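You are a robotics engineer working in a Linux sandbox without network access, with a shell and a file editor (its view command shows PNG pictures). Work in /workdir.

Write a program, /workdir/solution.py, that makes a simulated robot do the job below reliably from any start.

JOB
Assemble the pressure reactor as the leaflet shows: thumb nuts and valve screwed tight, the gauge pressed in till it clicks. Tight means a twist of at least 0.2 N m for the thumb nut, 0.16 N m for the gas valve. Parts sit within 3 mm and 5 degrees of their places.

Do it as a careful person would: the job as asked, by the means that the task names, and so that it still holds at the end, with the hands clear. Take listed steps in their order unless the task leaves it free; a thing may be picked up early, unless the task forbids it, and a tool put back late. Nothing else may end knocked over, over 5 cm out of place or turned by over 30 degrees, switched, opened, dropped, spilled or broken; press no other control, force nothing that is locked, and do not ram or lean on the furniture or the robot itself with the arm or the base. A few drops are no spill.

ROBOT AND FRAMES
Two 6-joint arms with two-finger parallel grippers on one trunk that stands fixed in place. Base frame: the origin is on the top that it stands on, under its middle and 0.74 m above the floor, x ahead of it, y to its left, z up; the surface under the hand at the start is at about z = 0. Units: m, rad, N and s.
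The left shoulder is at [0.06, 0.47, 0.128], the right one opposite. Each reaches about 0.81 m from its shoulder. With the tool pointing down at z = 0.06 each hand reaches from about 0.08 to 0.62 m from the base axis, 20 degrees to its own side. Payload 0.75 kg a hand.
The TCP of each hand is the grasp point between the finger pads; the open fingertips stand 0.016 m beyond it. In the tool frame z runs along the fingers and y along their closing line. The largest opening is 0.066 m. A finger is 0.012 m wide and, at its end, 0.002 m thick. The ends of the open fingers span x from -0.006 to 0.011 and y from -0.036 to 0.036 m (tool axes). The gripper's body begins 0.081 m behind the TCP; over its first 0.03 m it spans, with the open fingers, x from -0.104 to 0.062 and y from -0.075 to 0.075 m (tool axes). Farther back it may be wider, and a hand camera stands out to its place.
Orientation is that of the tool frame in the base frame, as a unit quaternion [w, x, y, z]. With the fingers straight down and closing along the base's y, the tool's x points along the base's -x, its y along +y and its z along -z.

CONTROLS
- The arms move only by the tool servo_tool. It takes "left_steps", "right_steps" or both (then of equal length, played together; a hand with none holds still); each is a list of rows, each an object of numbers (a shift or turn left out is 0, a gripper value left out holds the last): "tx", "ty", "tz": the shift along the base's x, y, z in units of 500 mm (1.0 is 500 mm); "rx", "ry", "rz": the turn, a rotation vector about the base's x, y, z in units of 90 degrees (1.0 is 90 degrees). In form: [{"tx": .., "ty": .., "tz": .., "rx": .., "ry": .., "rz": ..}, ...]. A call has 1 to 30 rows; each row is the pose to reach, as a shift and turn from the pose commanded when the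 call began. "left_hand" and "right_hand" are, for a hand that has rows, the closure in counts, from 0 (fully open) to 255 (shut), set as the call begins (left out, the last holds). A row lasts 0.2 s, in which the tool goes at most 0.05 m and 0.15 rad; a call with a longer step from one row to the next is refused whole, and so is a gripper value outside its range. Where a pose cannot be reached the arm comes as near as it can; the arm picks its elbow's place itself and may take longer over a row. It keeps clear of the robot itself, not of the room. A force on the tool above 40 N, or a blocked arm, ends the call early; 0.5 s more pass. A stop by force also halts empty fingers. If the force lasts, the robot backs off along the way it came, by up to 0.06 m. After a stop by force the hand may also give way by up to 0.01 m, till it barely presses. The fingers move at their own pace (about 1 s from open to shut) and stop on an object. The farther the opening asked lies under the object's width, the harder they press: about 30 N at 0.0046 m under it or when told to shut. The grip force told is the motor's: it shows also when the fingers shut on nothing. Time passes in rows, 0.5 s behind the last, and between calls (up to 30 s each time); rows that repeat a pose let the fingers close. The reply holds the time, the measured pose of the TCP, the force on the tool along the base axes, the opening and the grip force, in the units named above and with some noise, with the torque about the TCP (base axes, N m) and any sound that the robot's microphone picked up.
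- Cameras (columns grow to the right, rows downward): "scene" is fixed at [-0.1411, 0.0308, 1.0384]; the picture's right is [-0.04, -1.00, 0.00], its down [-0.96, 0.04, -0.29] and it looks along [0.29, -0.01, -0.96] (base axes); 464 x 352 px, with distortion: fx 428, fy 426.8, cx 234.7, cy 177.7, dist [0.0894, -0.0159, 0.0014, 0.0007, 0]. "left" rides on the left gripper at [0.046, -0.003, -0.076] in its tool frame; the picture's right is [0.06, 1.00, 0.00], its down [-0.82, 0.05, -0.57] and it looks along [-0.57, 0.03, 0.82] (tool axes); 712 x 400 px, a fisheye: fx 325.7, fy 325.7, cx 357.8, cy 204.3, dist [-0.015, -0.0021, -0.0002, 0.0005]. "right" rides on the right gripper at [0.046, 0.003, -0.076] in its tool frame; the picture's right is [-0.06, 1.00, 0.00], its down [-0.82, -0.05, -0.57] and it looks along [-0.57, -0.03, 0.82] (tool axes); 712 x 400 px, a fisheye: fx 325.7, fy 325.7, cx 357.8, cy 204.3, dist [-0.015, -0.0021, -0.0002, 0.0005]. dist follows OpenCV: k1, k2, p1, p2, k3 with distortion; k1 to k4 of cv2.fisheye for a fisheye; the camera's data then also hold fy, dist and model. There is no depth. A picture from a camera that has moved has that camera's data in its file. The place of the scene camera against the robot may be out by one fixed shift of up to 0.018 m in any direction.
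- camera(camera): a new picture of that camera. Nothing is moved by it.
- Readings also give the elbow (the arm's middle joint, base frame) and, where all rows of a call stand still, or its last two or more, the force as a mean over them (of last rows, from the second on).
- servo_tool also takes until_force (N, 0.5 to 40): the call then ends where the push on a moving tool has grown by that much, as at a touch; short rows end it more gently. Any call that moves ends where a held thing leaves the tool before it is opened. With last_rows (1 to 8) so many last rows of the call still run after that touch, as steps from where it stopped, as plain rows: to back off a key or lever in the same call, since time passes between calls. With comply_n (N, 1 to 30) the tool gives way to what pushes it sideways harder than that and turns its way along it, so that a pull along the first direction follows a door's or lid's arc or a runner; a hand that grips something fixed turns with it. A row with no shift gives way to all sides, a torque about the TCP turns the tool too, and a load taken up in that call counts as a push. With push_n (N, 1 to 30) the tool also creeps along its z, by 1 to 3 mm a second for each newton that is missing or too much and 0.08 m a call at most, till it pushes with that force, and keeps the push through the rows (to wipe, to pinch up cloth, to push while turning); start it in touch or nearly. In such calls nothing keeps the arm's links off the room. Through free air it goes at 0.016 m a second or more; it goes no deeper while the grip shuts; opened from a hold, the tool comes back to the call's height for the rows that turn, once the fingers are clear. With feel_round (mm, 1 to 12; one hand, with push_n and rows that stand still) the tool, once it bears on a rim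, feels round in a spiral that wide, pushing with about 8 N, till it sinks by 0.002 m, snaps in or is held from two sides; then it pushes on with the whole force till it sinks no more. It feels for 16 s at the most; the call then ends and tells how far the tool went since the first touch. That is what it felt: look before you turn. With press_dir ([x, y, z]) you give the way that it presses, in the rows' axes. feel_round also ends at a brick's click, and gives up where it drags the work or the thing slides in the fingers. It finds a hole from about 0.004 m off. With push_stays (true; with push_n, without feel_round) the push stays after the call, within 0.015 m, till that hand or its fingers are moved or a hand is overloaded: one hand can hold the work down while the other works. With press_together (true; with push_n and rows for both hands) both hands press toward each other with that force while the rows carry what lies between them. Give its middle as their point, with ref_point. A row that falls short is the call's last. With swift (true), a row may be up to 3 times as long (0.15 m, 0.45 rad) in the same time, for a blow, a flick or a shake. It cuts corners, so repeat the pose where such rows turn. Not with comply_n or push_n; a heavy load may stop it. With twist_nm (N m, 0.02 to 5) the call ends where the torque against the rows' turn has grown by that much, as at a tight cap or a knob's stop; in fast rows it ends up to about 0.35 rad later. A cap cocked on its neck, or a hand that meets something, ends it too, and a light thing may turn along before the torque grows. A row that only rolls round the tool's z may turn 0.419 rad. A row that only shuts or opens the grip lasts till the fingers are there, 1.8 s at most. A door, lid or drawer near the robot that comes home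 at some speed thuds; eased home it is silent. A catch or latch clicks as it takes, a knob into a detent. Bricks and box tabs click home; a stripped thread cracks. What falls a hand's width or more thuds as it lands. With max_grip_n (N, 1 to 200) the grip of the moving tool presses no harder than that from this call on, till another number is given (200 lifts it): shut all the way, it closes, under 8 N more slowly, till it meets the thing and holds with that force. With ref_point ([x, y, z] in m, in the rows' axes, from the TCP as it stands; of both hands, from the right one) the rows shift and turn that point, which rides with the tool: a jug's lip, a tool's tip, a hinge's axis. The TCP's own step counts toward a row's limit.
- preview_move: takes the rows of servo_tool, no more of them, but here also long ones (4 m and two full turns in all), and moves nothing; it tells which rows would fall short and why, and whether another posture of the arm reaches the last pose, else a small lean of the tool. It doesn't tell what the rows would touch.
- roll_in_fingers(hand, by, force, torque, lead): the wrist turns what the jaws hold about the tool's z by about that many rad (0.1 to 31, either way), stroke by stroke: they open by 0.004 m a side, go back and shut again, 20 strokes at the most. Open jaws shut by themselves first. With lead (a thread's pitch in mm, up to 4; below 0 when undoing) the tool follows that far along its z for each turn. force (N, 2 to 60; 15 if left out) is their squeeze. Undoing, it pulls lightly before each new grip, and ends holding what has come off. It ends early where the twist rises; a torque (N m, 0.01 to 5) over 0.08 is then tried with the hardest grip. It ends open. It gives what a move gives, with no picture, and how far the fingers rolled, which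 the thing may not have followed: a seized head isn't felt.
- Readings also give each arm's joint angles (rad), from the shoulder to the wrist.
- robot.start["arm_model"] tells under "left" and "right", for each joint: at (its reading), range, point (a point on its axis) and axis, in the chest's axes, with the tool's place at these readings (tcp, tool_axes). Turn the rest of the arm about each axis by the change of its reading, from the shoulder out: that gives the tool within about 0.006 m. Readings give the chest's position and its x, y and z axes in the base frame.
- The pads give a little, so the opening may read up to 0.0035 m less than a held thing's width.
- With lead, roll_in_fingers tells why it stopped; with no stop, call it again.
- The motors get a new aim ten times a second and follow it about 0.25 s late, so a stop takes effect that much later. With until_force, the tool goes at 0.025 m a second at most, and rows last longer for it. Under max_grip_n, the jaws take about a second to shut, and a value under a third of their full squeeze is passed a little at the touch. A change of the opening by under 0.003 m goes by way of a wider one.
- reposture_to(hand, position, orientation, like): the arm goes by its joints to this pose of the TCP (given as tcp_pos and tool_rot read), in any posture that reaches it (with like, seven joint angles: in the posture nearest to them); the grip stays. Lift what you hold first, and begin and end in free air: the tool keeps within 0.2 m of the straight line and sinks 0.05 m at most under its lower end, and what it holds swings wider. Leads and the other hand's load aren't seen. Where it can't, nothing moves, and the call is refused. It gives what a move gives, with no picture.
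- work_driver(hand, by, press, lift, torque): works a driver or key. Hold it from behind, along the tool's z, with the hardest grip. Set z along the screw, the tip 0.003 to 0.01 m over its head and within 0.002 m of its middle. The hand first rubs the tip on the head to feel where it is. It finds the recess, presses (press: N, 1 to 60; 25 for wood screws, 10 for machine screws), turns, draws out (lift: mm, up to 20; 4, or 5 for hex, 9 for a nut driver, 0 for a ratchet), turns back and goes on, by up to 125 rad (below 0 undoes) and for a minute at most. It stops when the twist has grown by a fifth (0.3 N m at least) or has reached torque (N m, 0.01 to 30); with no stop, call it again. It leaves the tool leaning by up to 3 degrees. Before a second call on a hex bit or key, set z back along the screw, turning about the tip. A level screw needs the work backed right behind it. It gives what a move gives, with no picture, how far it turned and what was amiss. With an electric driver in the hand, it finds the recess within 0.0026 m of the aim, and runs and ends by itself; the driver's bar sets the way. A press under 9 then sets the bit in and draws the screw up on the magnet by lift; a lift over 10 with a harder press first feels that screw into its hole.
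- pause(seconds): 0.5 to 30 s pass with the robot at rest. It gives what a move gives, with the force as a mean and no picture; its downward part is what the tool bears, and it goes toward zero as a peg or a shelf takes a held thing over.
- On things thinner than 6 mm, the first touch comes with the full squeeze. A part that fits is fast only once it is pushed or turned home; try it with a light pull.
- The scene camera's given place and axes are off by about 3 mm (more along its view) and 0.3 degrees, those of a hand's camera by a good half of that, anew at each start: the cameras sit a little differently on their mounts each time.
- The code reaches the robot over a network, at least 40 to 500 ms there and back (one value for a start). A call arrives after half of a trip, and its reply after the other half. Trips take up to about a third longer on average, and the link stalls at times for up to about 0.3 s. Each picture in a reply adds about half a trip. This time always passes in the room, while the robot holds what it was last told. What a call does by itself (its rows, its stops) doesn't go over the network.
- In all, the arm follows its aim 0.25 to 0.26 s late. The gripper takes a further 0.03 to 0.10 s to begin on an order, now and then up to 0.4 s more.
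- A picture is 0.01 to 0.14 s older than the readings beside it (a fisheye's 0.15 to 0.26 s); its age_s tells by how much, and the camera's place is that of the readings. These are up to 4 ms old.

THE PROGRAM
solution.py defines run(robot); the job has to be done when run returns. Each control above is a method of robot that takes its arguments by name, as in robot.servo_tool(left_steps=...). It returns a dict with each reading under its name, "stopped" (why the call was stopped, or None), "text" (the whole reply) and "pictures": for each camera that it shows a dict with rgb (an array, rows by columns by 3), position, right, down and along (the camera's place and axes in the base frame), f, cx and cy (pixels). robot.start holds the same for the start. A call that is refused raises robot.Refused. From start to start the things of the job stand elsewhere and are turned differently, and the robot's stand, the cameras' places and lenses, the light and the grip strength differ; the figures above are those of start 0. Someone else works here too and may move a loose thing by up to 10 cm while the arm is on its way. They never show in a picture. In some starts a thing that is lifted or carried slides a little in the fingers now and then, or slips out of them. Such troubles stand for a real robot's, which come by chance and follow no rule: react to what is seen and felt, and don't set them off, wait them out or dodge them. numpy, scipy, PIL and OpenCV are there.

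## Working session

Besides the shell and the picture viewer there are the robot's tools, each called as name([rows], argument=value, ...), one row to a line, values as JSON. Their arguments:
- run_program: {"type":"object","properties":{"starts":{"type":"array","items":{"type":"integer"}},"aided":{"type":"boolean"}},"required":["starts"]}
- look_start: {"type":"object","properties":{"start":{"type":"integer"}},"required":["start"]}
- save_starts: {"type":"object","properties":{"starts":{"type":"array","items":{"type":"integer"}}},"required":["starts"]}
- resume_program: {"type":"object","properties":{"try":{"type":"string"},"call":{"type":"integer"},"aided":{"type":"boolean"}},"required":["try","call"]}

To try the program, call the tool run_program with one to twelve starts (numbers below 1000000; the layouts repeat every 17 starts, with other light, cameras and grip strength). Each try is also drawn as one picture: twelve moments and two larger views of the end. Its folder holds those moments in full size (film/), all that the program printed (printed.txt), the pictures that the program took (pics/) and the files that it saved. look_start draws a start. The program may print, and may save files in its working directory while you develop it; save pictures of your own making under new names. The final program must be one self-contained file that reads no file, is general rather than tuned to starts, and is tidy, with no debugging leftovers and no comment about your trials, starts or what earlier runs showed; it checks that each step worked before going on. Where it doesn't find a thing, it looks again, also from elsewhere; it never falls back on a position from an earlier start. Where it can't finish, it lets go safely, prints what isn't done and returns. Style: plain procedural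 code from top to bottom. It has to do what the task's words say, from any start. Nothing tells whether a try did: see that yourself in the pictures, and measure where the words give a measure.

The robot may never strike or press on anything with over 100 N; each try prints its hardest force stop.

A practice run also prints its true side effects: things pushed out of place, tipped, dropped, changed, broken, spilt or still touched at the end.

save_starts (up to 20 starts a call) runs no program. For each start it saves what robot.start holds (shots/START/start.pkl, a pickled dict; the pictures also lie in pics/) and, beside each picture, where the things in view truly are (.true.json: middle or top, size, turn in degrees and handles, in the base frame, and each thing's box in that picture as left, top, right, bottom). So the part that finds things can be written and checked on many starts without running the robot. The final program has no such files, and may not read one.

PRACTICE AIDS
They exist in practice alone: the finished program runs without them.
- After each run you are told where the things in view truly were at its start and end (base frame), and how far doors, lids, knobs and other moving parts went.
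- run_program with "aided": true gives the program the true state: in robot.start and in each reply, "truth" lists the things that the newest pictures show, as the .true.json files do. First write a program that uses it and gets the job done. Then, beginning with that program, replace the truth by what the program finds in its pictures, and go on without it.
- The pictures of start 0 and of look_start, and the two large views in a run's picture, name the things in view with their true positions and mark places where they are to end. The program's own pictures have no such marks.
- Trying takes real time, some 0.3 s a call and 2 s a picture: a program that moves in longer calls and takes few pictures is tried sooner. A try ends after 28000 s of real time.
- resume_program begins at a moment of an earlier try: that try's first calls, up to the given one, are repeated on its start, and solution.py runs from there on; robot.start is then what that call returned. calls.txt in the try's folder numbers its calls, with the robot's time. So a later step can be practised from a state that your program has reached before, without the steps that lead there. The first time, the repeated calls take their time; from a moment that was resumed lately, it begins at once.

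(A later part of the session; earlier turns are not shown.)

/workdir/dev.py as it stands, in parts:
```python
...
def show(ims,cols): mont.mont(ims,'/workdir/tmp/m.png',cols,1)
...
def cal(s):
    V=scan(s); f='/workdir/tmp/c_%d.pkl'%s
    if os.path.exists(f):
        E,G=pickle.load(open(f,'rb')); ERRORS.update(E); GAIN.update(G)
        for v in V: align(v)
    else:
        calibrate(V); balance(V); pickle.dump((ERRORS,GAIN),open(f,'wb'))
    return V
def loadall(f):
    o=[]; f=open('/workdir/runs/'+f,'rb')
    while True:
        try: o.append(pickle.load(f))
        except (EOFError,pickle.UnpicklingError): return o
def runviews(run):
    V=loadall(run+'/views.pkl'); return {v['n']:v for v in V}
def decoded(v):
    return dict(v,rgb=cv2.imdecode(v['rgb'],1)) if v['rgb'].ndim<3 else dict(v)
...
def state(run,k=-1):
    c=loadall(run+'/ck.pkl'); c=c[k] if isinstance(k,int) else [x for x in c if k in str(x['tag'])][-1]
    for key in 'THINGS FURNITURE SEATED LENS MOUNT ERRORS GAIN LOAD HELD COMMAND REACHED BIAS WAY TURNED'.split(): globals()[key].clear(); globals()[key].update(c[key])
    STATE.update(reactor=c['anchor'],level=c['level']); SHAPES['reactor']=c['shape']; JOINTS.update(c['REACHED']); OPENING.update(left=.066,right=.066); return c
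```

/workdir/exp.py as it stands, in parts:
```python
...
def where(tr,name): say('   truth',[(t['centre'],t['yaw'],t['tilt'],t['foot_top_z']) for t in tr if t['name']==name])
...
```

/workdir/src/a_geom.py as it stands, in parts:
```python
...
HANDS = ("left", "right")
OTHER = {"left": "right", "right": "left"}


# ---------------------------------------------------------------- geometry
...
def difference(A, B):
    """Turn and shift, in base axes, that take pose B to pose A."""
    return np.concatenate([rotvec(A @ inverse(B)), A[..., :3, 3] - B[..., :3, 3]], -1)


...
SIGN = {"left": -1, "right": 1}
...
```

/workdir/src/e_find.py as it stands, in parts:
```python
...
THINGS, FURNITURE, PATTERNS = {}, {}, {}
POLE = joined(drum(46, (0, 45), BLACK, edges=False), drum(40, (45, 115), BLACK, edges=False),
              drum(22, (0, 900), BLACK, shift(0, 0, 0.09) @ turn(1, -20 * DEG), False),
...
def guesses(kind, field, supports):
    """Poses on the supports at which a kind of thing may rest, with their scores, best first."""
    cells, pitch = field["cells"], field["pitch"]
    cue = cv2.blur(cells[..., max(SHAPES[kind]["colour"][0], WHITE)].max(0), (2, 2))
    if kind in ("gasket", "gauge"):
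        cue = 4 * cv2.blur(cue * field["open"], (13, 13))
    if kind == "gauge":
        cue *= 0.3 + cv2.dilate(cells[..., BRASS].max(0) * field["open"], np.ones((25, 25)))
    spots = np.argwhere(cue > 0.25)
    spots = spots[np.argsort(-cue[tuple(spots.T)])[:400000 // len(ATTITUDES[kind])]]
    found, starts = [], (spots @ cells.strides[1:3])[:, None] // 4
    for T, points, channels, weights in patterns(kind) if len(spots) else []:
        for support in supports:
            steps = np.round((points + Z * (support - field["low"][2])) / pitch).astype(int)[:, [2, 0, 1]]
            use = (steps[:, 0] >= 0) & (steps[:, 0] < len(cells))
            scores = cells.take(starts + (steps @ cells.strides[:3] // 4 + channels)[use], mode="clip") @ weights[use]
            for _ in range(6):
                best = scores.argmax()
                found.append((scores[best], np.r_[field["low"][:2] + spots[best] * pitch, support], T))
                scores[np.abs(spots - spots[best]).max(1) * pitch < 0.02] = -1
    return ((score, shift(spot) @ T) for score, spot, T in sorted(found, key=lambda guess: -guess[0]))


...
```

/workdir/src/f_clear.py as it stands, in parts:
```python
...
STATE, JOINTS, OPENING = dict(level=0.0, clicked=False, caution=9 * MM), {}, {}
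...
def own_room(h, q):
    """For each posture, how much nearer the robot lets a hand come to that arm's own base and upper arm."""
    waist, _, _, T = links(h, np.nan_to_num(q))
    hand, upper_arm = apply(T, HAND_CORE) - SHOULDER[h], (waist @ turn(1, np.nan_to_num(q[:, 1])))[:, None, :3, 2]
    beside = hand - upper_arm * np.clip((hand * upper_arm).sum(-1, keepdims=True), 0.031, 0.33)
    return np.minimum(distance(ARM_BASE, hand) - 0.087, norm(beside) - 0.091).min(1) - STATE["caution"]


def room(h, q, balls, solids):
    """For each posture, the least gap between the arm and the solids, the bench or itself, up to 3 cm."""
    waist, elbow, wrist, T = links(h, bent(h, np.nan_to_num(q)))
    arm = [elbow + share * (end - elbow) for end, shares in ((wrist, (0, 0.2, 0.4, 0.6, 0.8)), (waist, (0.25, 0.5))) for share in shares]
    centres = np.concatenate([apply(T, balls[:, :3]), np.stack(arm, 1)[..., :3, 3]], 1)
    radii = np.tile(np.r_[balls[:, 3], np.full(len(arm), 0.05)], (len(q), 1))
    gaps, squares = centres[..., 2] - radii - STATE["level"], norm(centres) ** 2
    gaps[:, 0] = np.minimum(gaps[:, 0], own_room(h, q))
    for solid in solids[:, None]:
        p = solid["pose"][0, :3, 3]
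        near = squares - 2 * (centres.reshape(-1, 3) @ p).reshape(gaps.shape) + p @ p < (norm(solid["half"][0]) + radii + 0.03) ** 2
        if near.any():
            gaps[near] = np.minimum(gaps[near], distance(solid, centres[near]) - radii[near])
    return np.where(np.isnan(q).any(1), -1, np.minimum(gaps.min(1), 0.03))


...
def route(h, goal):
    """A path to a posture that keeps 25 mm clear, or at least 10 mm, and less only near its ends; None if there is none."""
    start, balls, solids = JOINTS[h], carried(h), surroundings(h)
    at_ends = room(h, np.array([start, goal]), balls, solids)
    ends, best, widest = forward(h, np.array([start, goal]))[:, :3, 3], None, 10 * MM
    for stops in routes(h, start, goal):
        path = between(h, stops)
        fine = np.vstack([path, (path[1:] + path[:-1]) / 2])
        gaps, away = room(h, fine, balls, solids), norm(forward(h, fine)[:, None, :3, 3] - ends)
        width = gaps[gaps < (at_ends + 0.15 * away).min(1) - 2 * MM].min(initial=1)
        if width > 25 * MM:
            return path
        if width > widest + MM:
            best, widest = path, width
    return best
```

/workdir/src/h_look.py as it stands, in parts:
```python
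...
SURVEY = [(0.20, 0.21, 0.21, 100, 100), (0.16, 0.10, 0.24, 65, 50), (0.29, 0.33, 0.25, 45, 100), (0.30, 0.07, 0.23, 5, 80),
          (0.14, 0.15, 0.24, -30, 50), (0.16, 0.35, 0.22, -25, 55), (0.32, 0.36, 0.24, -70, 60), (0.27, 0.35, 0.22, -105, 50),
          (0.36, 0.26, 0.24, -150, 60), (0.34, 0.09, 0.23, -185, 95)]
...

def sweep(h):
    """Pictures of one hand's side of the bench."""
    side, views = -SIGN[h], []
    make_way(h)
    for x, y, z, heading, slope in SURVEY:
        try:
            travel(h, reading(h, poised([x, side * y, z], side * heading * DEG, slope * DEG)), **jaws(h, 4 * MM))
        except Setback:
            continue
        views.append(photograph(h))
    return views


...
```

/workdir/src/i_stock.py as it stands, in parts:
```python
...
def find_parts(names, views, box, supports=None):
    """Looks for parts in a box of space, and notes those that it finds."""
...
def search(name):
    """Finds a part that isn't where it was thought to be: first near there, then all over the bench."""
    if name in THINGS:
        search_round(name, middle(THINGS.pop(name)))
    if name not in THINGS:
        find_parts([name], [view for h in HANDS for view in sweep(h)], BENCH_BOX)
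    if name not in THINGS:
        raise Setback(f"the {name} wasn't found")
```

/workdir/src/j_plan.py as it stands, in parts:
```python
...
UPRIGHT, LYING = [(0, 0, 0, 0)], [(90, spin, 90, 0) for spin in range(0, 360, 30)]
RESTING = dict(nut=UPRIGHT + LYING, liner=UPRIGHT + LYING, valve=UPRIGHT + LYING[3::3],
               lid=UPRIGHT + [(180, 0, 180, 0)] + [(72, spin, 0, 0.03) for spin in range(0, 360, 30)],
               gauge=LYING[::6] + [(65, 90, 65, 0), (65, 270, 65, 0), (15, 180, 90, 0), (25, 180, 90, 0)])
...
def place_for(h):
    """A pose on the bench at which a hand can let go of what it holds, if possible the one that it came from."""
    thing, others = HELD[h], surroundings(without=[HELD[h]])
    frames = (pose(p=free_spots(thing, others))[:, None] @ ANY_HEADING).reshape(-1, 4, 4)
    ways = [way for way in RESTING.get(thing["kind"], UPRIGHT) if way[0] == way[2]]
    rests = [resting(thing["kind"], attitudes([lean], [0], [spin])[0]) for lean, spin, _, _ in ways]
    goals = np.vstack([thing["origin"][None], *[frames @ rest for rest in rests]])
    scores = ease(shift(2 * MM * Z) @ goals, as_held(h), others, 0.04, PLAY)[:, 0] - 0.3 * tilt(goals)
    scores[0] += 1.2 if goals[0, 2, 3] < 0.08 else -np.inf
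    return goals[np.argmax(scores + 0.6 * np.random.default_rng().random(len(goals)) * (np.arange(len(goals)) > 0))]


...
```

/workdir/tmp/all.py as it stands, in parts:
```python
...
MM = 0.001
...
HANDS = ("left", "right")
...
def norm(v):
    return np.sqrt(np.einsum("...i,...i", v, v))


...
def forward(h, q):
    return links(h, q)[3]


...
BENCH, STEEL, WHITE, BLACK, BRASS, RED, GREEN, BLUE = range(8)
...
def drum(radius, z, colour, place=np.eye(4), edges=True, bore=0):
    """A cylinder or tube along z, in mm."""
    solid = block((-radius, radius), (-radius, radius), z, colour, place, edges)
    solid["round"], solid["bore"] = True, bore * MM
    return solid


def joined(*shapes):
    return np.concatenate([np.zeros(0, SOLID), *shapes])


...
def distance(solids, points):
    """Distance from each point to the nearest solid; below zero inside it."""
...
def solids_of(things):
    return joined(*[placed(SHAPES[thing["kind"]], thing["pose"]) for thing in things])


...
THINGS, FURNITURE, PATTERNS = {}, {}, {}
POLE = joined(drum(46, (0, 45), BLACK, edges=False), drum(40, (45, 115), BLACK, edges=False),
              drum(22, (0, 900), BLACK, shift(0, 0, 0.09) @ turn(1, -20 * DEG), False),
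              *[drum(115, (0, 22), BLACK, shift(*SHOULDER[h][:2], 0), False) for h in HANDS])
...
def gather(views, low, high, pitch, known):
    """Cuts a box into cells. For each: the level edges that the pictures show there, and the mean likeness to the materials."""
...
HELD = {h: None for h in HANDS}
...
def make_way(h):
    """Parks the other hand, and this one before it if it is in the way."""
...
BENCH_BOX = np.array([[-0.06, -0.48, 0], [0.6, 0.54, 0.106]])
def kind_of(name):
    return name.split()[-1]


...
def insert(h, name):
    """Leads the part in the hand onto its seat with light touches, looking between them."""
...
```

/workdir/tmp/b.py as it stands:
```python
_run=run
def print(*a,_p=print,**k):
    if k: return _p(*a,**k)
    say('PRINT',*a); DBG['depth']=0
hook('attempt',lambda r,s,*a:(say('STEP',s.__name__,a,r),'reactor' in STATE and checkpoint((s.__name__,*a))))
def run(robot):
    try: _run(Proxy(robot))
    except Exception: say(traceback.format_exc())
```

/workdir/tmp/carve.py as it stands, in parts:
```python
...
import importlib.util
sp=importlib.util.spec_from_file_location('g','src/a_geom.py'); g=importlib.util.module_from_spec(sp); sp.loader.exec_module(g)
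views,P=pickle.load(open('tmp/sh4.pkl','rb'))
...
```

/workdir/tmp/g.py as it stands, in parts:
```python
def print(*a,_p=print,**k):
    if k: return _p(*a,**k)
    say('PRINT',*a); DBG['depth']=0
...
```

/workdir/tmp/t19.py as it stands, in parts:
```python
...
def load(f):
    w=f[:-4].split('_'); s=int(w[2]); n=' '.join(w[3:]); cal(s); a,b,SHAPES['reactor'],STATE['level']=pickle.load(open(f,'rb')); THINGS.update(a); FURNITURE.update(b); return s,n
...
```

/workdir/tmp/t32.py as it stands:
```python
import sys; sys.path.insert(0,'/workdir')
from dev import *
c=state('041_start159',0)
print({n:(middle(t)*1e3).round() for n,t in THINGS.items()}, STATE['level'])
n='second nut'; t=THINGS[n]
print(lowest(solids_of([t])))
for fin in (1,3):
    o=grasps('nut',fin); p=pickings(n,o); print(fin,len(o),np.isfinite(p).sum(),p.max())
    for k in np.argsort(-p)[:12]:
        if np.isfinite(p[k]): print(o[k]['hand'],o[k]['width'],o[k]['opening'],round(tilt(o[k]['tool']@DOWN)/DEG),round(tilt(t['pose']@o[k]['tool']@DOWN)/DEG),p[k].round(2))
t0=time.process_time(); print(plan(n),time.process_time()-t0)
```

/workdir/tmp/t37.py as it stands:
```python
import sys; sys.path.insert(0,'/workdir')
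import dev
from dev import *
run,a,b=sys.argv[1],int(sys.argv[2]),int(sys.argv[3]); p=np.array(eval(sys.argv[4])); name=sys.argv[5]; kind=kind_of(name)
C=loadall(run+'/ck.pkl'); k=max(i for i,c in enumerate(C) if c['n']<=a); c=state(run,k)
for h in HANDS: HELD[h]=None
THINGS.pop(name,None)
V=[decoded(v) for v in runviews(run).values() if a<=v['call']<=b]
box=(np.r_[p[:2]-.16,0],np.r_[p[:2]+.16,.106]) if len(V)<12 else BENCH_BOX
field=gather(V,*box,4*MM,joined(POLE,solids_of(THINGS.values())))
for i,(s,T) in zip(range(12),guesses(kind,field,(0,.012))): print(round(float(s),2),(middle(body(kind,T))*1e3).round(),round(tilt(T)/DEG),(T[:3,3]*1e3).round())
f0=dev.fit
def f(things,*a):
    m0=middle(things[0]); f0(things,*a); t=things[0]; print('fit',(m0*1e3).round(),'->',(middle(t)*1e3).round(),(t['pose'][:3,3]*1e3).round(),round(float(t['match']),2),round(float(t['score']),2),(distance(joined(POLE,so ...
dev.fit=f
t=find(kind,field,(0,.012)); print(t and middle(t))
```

View /workdir/tmp/m.png

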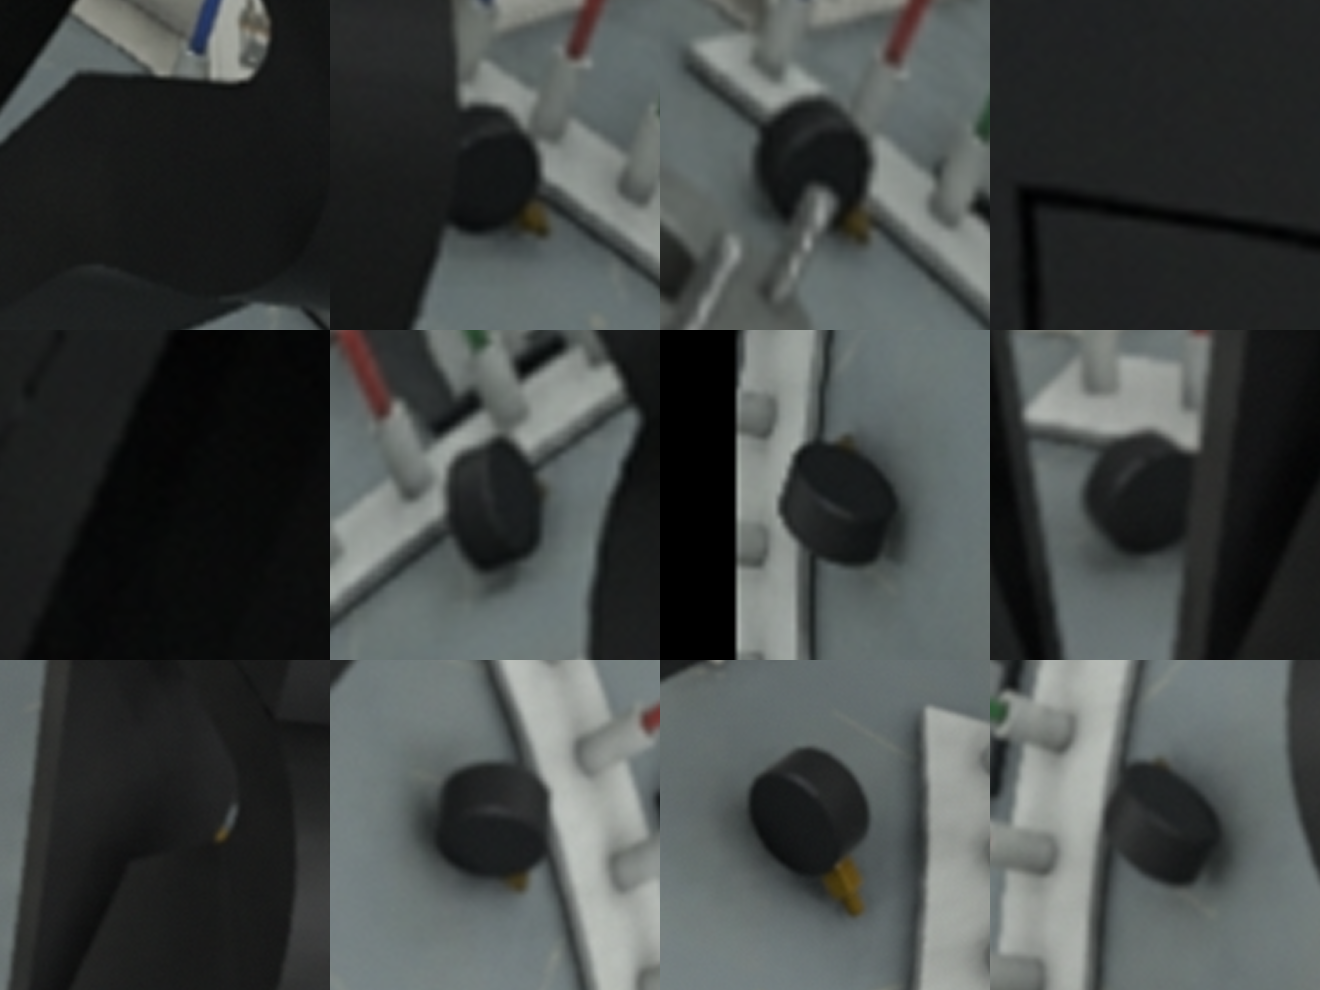

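```bash
cd /workdir && cp -r src src_bak_041 && python3 - <<'E'
import re
def sub(f,a,b):
    s=open(f).read(); assert s.count(a)==1,(f,a,s.count(a)); open(f,'w').write(s.replace(a,b))
sub('src/f_clear.py','''def room(h, q, balls, solids):
    """For each posture, the least gap between the arm and the solids, the bench or itself, up to 3 cm."""
''','''def gaps_to(h, q, balls, solids):
    """For each posture, the arm's gaps to each solid, to the bench and to itself, up to 3 cm."""
''')
sub('src/f_clear.py','''    radii = np.tile(np.r_[balls[:, 3], np.full(len(arm), 0.05)], (len(q), 1))
    gaps, squares = centres[..., 2] - radii - STATE["level"], norm(centres) ** 2
    gaps[:, 0] = np.minimum(gaps[:, 0], own_room(h, q))
    for solid in solids[:, None]:
        p = solid["pose"][0, :3, 3]
        near = squares - 2 * (centres.reshape(-1, 3) @ p).reshape(gaps.shape) + p @ p < (norm(solid["half"][0]) + radii + 0.03) ** 2
        if near.any():
            gaps[near] = np.minimum(gaps[near], distance(solid, centres[near]) - radii[near])
    return np.where(np.isnan(q).any(1), -1, np.minimum(gaps.min(1), 0.03))
''','''    radii, squares = np.r_[balls[:, 3], np.full(len(arm), 0.05)], norm(centres) ** 2
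    gaps = np.c_[np.ones((len(q), len(solids))), (centres[..., 2] - radii).min(1) - STATE["level"], own_room(h, q)]
    for solid, column in zip(solids[:, None], gaps.T):
        p, reach = solid["pose"][0, :3, 3], norm(solid["half"][0]) + radii + 0.03
        row, ball = np.nonzero(squares - 2 * (centres.reshape(-1, 3) @ p).reshape(squares.shape) + p @ p < reach ** 2)
        if len(row):
            np.minimum.at(column, row, distance(solid, centres[row, ball]) - radii[ball])
    return np.where(np.isnan(q).any(1, keepdims=True), -1, np.minimum(gaps, 0.03))


def room(h, q, balls, solids):
    return gaps_to(h, q, balls, solids).min(1)
''')
sub('src/f_clear.py','''    at_ends = room(h, np.array([start, goal]), balls, solids)
''','''    at_ends = gaps_to(h, np.array([start, goal]), balls, solids)
    at_ends = np.minimum(at_ends, at_ends.min(1, keepdims=True).clip(min=3 * MM))
''')
sub('src/f_clear.py','''        gaps, away = room(h, fine, balls, solids), norm(forward(h, fine)[:, None, :3, 3] - ends)
        width = gaps[gaps < (at_ends + 0.15 * away).min(1) - 2 * MM].min(initial=1)
''','''        gaps, away = gaps_to(h, fine, balls, solids), norm(forward(h, fine)[:, None, :3, 3] - ends)
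        width = gaps[gaps < (at_ends + 0.15 * away[..., None]).min(1) - 2 * MM].min(initial=1)
''')
sub('src/j_plan.py','''RESTING = dict(nut=UPRIGHT + LYING, liner=UPRIGHT + LYING, valve=UPRIGHT + LYING[3::3],
''','''RESTING = dict(nut=UPRIGHT + LYING + [(110, spin, 90, 0) for spin in range(0, 360, 60)],
               liner=UPRIGHT + LYING, valve=UPRIGHT + LYING[3::3],
''')
sub('src/e_find.py','POLE = joined(drum(46, (0, 45), BLACK, edges=False)','POLE = joined(drum(46, (0, 45), STEEL, edges=False)')
E
python3 tmp/t32.py | tail -3; python3 tmp/t37.py 041_start150 106 122 "[.074,.0,.011]" gauge | head -30
```

```text
       [ 0.17, -0.87,  0.47,  0.29],
       [ 0.94,  0.  , -0.34,  0.02],
       [ 0.  ,  0.  ,  0.  ,  1.  ]])) 9.239320023
0.34 [86. 16. 11.] 90 [40. 36. 11.]
0.32 [86.  8. 21.] 70 [43. 27.  4.]
0.32 [ 190. -120.   62.] 0 [ 190. -120.   12.]
0.32 [ 126. -160.   25.] 125 [ 130. -119.   54.]
0.31 [ 118. -160.   44.] 55 [ 138. -195.   15.]
0.31 [86. 12. 23.] 70 [43. 31.  6.]
0.31 [ 130. -156.   39.] 125 [  89. -156.   68.]
0.3 [ 122. -160.   44.] 55 [ 142. -195.   15.]
0.3 [ 122. -160.   23.] 125 [ 126. -119.   52.]
0.3 [ 122. -156.   44.] 55 [ 126. -197.   15.]
0.3 [ 122. -156.   44.] 55 [ 126. -197.   15.]
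0.3 [ 122. -160.   32.] 55 [ 109. -199.    3.]
fit [86. 16. 11.] -> [84. 14.  9.] [40. 37. 12.] 0.14 0.34 0.0
fit [86.  8. 21.] -> [85.  7. 19.] [44. 30.  3.] 0.17 0.32 0.0
fit [ 190. -120.   62.] -> [ 190. -121.   61.] [ 190. -121.   11.] 0.06 0.32 0.0
fit [ 126. -160.   25.] -> [ 122. -160.   23.] [ 133. -122.   54.] 0.07 0.32 0.03125
fit [ 118. -160.   44.] -> [ 118. -161.   42.] [ 141. -196.   15.] 0.05 0.31 0.0
fit [ 130. -156.   39.] -> [ 129. -154.   42.] [  86. -159.   68.] 0.11 0.31 0.03125
fit [ 122. -160.   32.] -> [ 125. -163.   25.] [ 113. -204.   -2.] 0.09 0.3 0.020833333333333332
fit [86. 12. 18.] -> [85. 11. 17.] [130.  24.  33.] 0.15 0.29 0.0
fit [86.  8. 21.] -> [84.  8. 19.] [38.  9. -1.] 0.17 0.29 0.020833333333333332
fit [86.  8. 18.] -> [84.  7. 17.] [130.  -1.  35.] 0.16 0.29 0.0
fit [ 118. -160.   30.] -> [ 117. -161.   29.] [ 141. -120.   44.] 0.08 0.29 0.020833333333333332
fit [186.  80.  27.] -> [185.  81.  25.] [234.  71.  27.] 0.11 0.29 0.0
fit [ 126. -156.   44.] -> [ 126. -156.   48.] [ 113. -195.   19.] 0.08 0.28 0.0
fit [ 122. -160.   33.] -> [ 121. -163.   32.] [ 159. -189.   13.] 0.07 0.28 0.010416666666666666
fit [86.  4. 23.] -> [85.  5. 19.] [70. 51.  5.] 0.19 0.28 0.0
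fit [186.  80.  44.] -> [186.  80.  45.] [221. 101.  16.] 0.11 0.28 0.0
fit [86. 16. 23.] -> [86. 15. 23.] [41. 38. 20.] 0.12 0.28 0.0
fit [86.  8. 23.] -> [85.  8. 22.] [53. 44.  8.] 0.17 0.28 0.0
```

```bash
cd /workdir && grep -l "take_stock" tmp/t*.py; cat $(grep -l "take_stock" tmp/t*.py | tail -1); cat > tmp/t38.py <<'E'
import sys; sys.path.insert(0,'/workdir')
import dev
from dev import *
run,a,b=sys.argv[1],int(sys.argv[2]),int(sys.argv[3]); p=np.array(eval(sys.argv[4])); name=sys.argv[5]; kind=kind_of(name)
C=loadall(run+'/ck.pkl'); k=max(i for i,c in enumerate(C) if c['n']<=a); c=state(run,k)
for h in HANDS: HELD[h]=None
THINGS.pop(name,None)
V=[decoded(v) for v in runviews(run).values() if a<=v['call']<=b]
box=(np.r_[p[:2]-.16,0],np.r_[p[:2]+.16,.106]) if len(V)<12 else BENCH_BOX
field=gather(V,*box,4*MM,joined(POLE,solids_of(THINGS.values())))
c=field['cells']
ims=[np.dstack([cv2.resize((m*255).clip(0,255).astype(np.uint8),(400,400),interpolation=0)]*3) for m in (c[...,BLACK].max(0),c[:6,...,BLACK].mean(0),c[...,WHITE].max(0),c[...,BRASS].max(0),field['open']*1.,c[:8,...,BRASS].max(0))]
show(ims,3)
E
python3 tmp/t38.py 041_start150 106 122 "[.074,.0,.011]" gauge
```

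```text
tmp/t4.py
import sys; sys.path.insert(0,'/workdir')
from dev import *
for s in map(int,sys.argv[1:]):
    V=cal(s); t0=time.process_time(); TL=truthlist(V); o=[]; take_stock(V)
    pickle.dump((THINGS,FURNITURE,STATE['level']),open('/workdir/tmp/w_%d.pkl'%s,'wb'))
    off=np.r_[THINGS['reactor']['pose'][:2,3]-REACT[s%17],0]
    for n in PARTS:
        k=kind_of(n); tr=[u for u in TL if NAME[u['name']]==k]; t=THINGS.get(n)
        if t is None: o.append('NO '+k); continue
        if not tr: o.append('??'+k); continue
        c=centre(t)-off; u=min(tr,key=lambda u:norm(u['centre']-c)); e=norm(u['centre']-c)*1e3; dt=tilt(t['pose'])/DEG-u['tilt']
        o.append('%s%s %d/%d %.2f'%('**' if e>8 or abs(dt)>8 else '',k[:3],e,dt,t['match']))
    print(s,'lev %.1f'%(STATE['level']*1e3),' | '.join(o),'cpu %.0f'%(time.process_time()-t0),flush=True)
```

View /workdir/tmp/m.png

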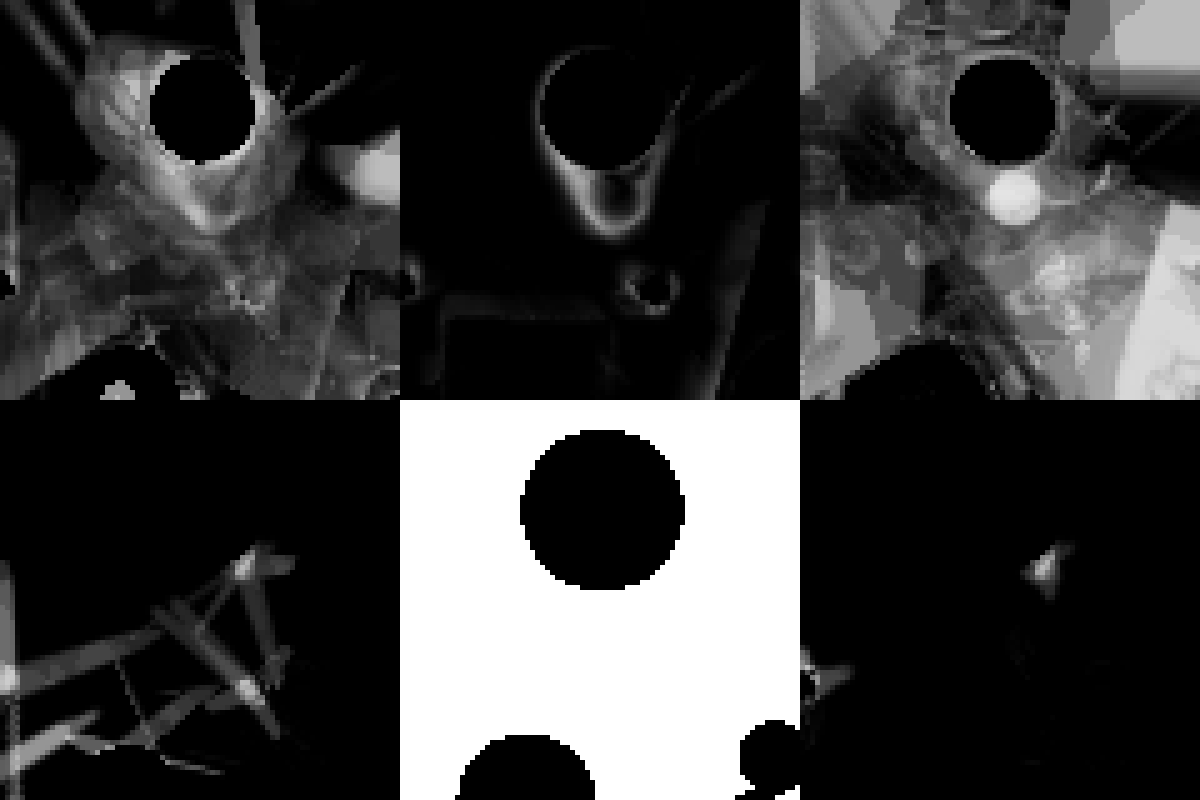

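```bash
cd /workdir && python3 - <<'E'
def sub(f,a,b):
    s=open(f).read(); assert s.count(a)==1,(f,a,s.count(a)); open(f,'w').write(s.replace(a,b))
sub('src/e_find.py','''        cue = 4 * cv2.blur(cue * field["open"], (13, 13))
    if kind == "gauge":
        cue *= 0.3 + cv2.dilate(cells[..., BRASS].max(0) * field["open"], np.ones((25, 25)))
''','''        cue = 4 * cv2.blur(cue * field["open"], (13, 13))
    if kind == "gauge":
        cue += 8 * cv2.blur(cells[:6, ..., BLACK].mean(0), (13, 13)) * cv2.blur(field["open"] * 1.0, (9, 9))
        cue *= 0.3 + cv2.dilate(cells[..., BRASS].max(0) * field["open"], np.ones((25, 25)))
''')
E
python3 tmp/t37.py 041_start150 106 122 "[.074,.0,.011]" gauge | head -30;  python3 tmp/t37.py 041_start150 122 166 "[.074,.0,.011]" gauge | tail -8
```

```text
0.78 [70.  8. 11.] 90 [37. 45. 11.]
0.69 [70. 12. 11.] 90 [24. -8. 11.]
0.69 [70. 12. 11.] 90 [24. 32. 11.]
0.67 [70. 12. 11.] 90 [ 55. -36.  11.]
0.67 [70. 12. 11.] 90 [119.   2.  11.]
0.67 [70. 12. 11.] 90 [55. 60. 11.]
0.66 [70.  8. 11.] 90 [119.  18.  11.]
0.66 [70.  8. 11.] 90 [ 37. -29.  11.]
0.66 [70. 12. 11.] 90 [ 75. -38.  11.]
0.66 [70. 12. 11.] 90 [95. 55. 11.]
0.65 [70.  8. 11.] 90 [20.  8. 11.]
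0.64 [70.  8. 11.] 90 [110. -21.  11.]
fit [70.  8. 11.] -> [71.  9. 12.] [36. 45. 11.] 0.49 0.78 0.0
fit [70. 12. 11.] -> [71.  9. 12.] [ 55. -38.  12.] 0.44 0.67 0.0
fit [70. 12. 11.] -> [71.  9. 12.] [120.   2.  12.] 0.42 0.67 0.0
fit [70. 12. 11.] -> [71.  9. 12.] [55. 57. 10.] 0.45 0.67 0.0
fit [70.  8. 11.] -> [71.  9. 12.] [ 37. -28.  12.] 0.44 0.66 0.0
fit [70. 12. 11.] -> [71.  9. 11.] [ 75. -40.  13.] 0.42 0.66 0.0
fit [70. 12. 11.] -> [71.  9. 12.] [92. 54. 11.] 0.42 0.66 0.0
fit [70.  8. 11.] -> [71.  9. 12.] [110. -21.  12.] 0.42 0.64 0.0
fit [70. 12. 11.] -> [71.  9. 12.] [110.  40.  11.] 0.41 0.64 0.0
fit [70.  8. 11.] -> [71.  9. 12.] [77. 59. 11.] 0.43 0.63 0.0
fit [70. 12. 11.] -> [71.  9. 12.] [ 96. -34.  13.] 0.41 0.62 0.0
fit [70. 12. 11.] -> [71. 10. 11.] [36. 46. 12.] 0.38 0.59 0.0
fit [70. 12. 18.] -> [70. 10. 13.] [37. 47. 16.] 0.42 0.57 0.0
fit [74.  4. 23.] -> [73.  6. 17.] [39. 43. 13.] 0.28 0.5 0.0
fit [70. 12. 18.] -> [70. 10. 13.] [50. 56. 17.] 0.35 0.49 0.0
fit [70.  8. 11.] -> [71.  9. 11.] [ 38. -28.  11.] 0.31 0.48 0.0
fit [70.  8. 18.] -> [70.  9. 14.] [ 36. -28.  23.] 0.33 0.48 0.03125
fit [74. 12. 18.] -> [72. 10. 13.] [111.  40.  16.] 0.36 0.48 0.0
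0.62 [72. 12. 11.] 90 [77. 62. 11.]
fit [68. 12. 11.] -> [70. 10. 11.] [32. 43. 10.] 0.64 0.74 0.0
fit [68. 12. 11.] -> [70. 10. 11.] [ 51. -36.  12.] 0.55 0.65 0.0
fit [72. 12. 11.] -> [70. 10. 11.] [ 39. -29.  12.] 0.54 0.63 0.0
fit [72. 12. 11.] -> [70. 10. 11.] [119.   3.  13.] 0.5 0.63 0.0
fit [72. 12. 11.] -> [70. 10. 11.] [118.  23.  13.] 0.48 0.63 0.0
fit [72. 12. 11.] -> [70. 10. 11.] [ 79. -39.  12.] 0.53 0.63 0.0
[0.07 0.01 0.01]
```

```bash
cd /workdir && python3 - <<'E'
def sub(f,a,b):
    s=open(f).read(); assert s.count(a)==1,(f,a,s.count(a)); open(f,'w').write(s.replace(a,b))
sub('src/h_look.py','''def sweep(h):
    """Pictures of one hand's side of the bench."""
    side, views = -SIGN[h], []
    make_way(h)
    for x, y, z, heading, slope in SURVEY:
''','''def sweep(h, stray=0):
    """Pictures of one hand's side of the bench; with stray, from places a little off the usual ones."""
    side, views = -SIGN[h], []
    make_way(h)
    for x, y, z, heading, slope in SURVEY + stray * RANDOM.uniform(-1, 1, np.shape(SURVEY)) * [0.03, 0.03, 0, 30, 10]:
''')
sub('src/i_stock.py','''        find_parts([name], [view for h in HANDS for view in sweep(h)], BENCH_BOX)
''','''        find_parts([name], [view for h in HANDS for view in sweep(h, 1)], BENCH_BOX + np.outer([-1, 1], [0.04, 0.06, 0]))
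''')
sub('src/a_geom.py','''OTHER = {"left": "right", "right": "left"}
''','''OTHER = {"left": "right", "right": "left"}
RANDOM = np.random.default_rng(0)
''')
s=open('src/j_plan.py').read(); s=s.replace('np.random.default_rng().random','RANDOM.random'); open('src/j_plan.py','w').write(s)
E
cat > tmp/t39.py <<'E'
import sys; sys.path.insert(0,'/workdir')
from dev import *
for s in map(int,sys.argv[1:]):
    V=cal(s); a,b,STATE['level']=pickle.load(open('/workdir/tmp/w_%d.pkl'%s,'rb')); THINGS.update(a); old=THINGS.pop('gauge'); t0=time.process_time()
    find_parts(['gauge'],V,BENCH_BOX + np.outer([-1, 1], [0.04, 0.06, 0])); t=THINGS.get('gauge')
    print(s,t and (difference(t['pose'],old['pose'])*np.repeat([57.3,1e3],3),round(float(t['match']),2),round(float(old['match']),2)),round(time.process_time()-t0),flush=True)
E
(python3 tmp/t39.py 102 103 104 105 106 107 108 109 110 > tmp/o1.txt 2>&1 &  python3 tmp/t39.py 111 112 113 114 115 116 117 118 > tmp/o2.txt 2>&1; wait); cat tmp/o1.txt tmp/o2.txt
```

```text
102 (array([-0.,  0.,  0.,  0., -0.,  0.]), 0.63, 0.63) 13
103 (array([-0.,  0.,  0.,  0., -0., -0.]), 0.8, 0.8) 9
104 (array([-0., -0., -0., -0., -0., -0.]), 0.72, 0.72) 10
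105 (array([ 0.,  0., -0., -0.,  0., -0.]), 0.81, 0.81) 10
106 (array([-0.,  0.,  0.,  0.,  0., -0.]), 0.78, 0.78) 9
107 (array([ 0.,  0., -0., -0.,  0., -0.]), 0.81, 0.81) 9
108 (array([-0.,  0., -0., -0., -0., -0.]), 0.69, 0.69) 10
109 (array([-0.,  0.,  0.,  0.,  0.,  0.]), 0.86, 0.86) 10
110 (array([ 0., -0., -0.,  0.,  0., -0.]), 0.8, 0.8) 9
111 (array([-0.,  0.,  0.,  0., -0.,  0.]), 0.81, 0.81) 13
112 (array([ 0.,  0.,  0.,  0., -0., -0.]), 0.73, 0.73) 10
113 (array([-0.,  0.,  0., -0.,  0., -0.]), 0.74, 0.74) 10
114 (array([-0.58, -0.43,  0.23, -0.05,  0.05,  0.01]), 0.69, 0.68) 10
115 (array([ 0.,  0., -0., -0.,  0., -0.]), 0.83, 0.83) 10
116 (array([ 0.,  0., -0., -0., -0., -0.]), 0.66, 0.66) 10
117 (array([ 0.01,  0.04,  0.  , -0.  ,  0.  , -0.04]), 0.63, 0.63) 11
118 (array([ 0., -0.,  0., -0., -0., -0.]), 0.76, 0.76) 11
```

```bash
cd /workdir && cat src/*.py tmp/dbg.py tmp/b.py > solution.py && python3 -c "import solution" && rm -f log.txt views.pkl fits.pkl ck.pkl mov.pkl
```

```text
(no output)
```

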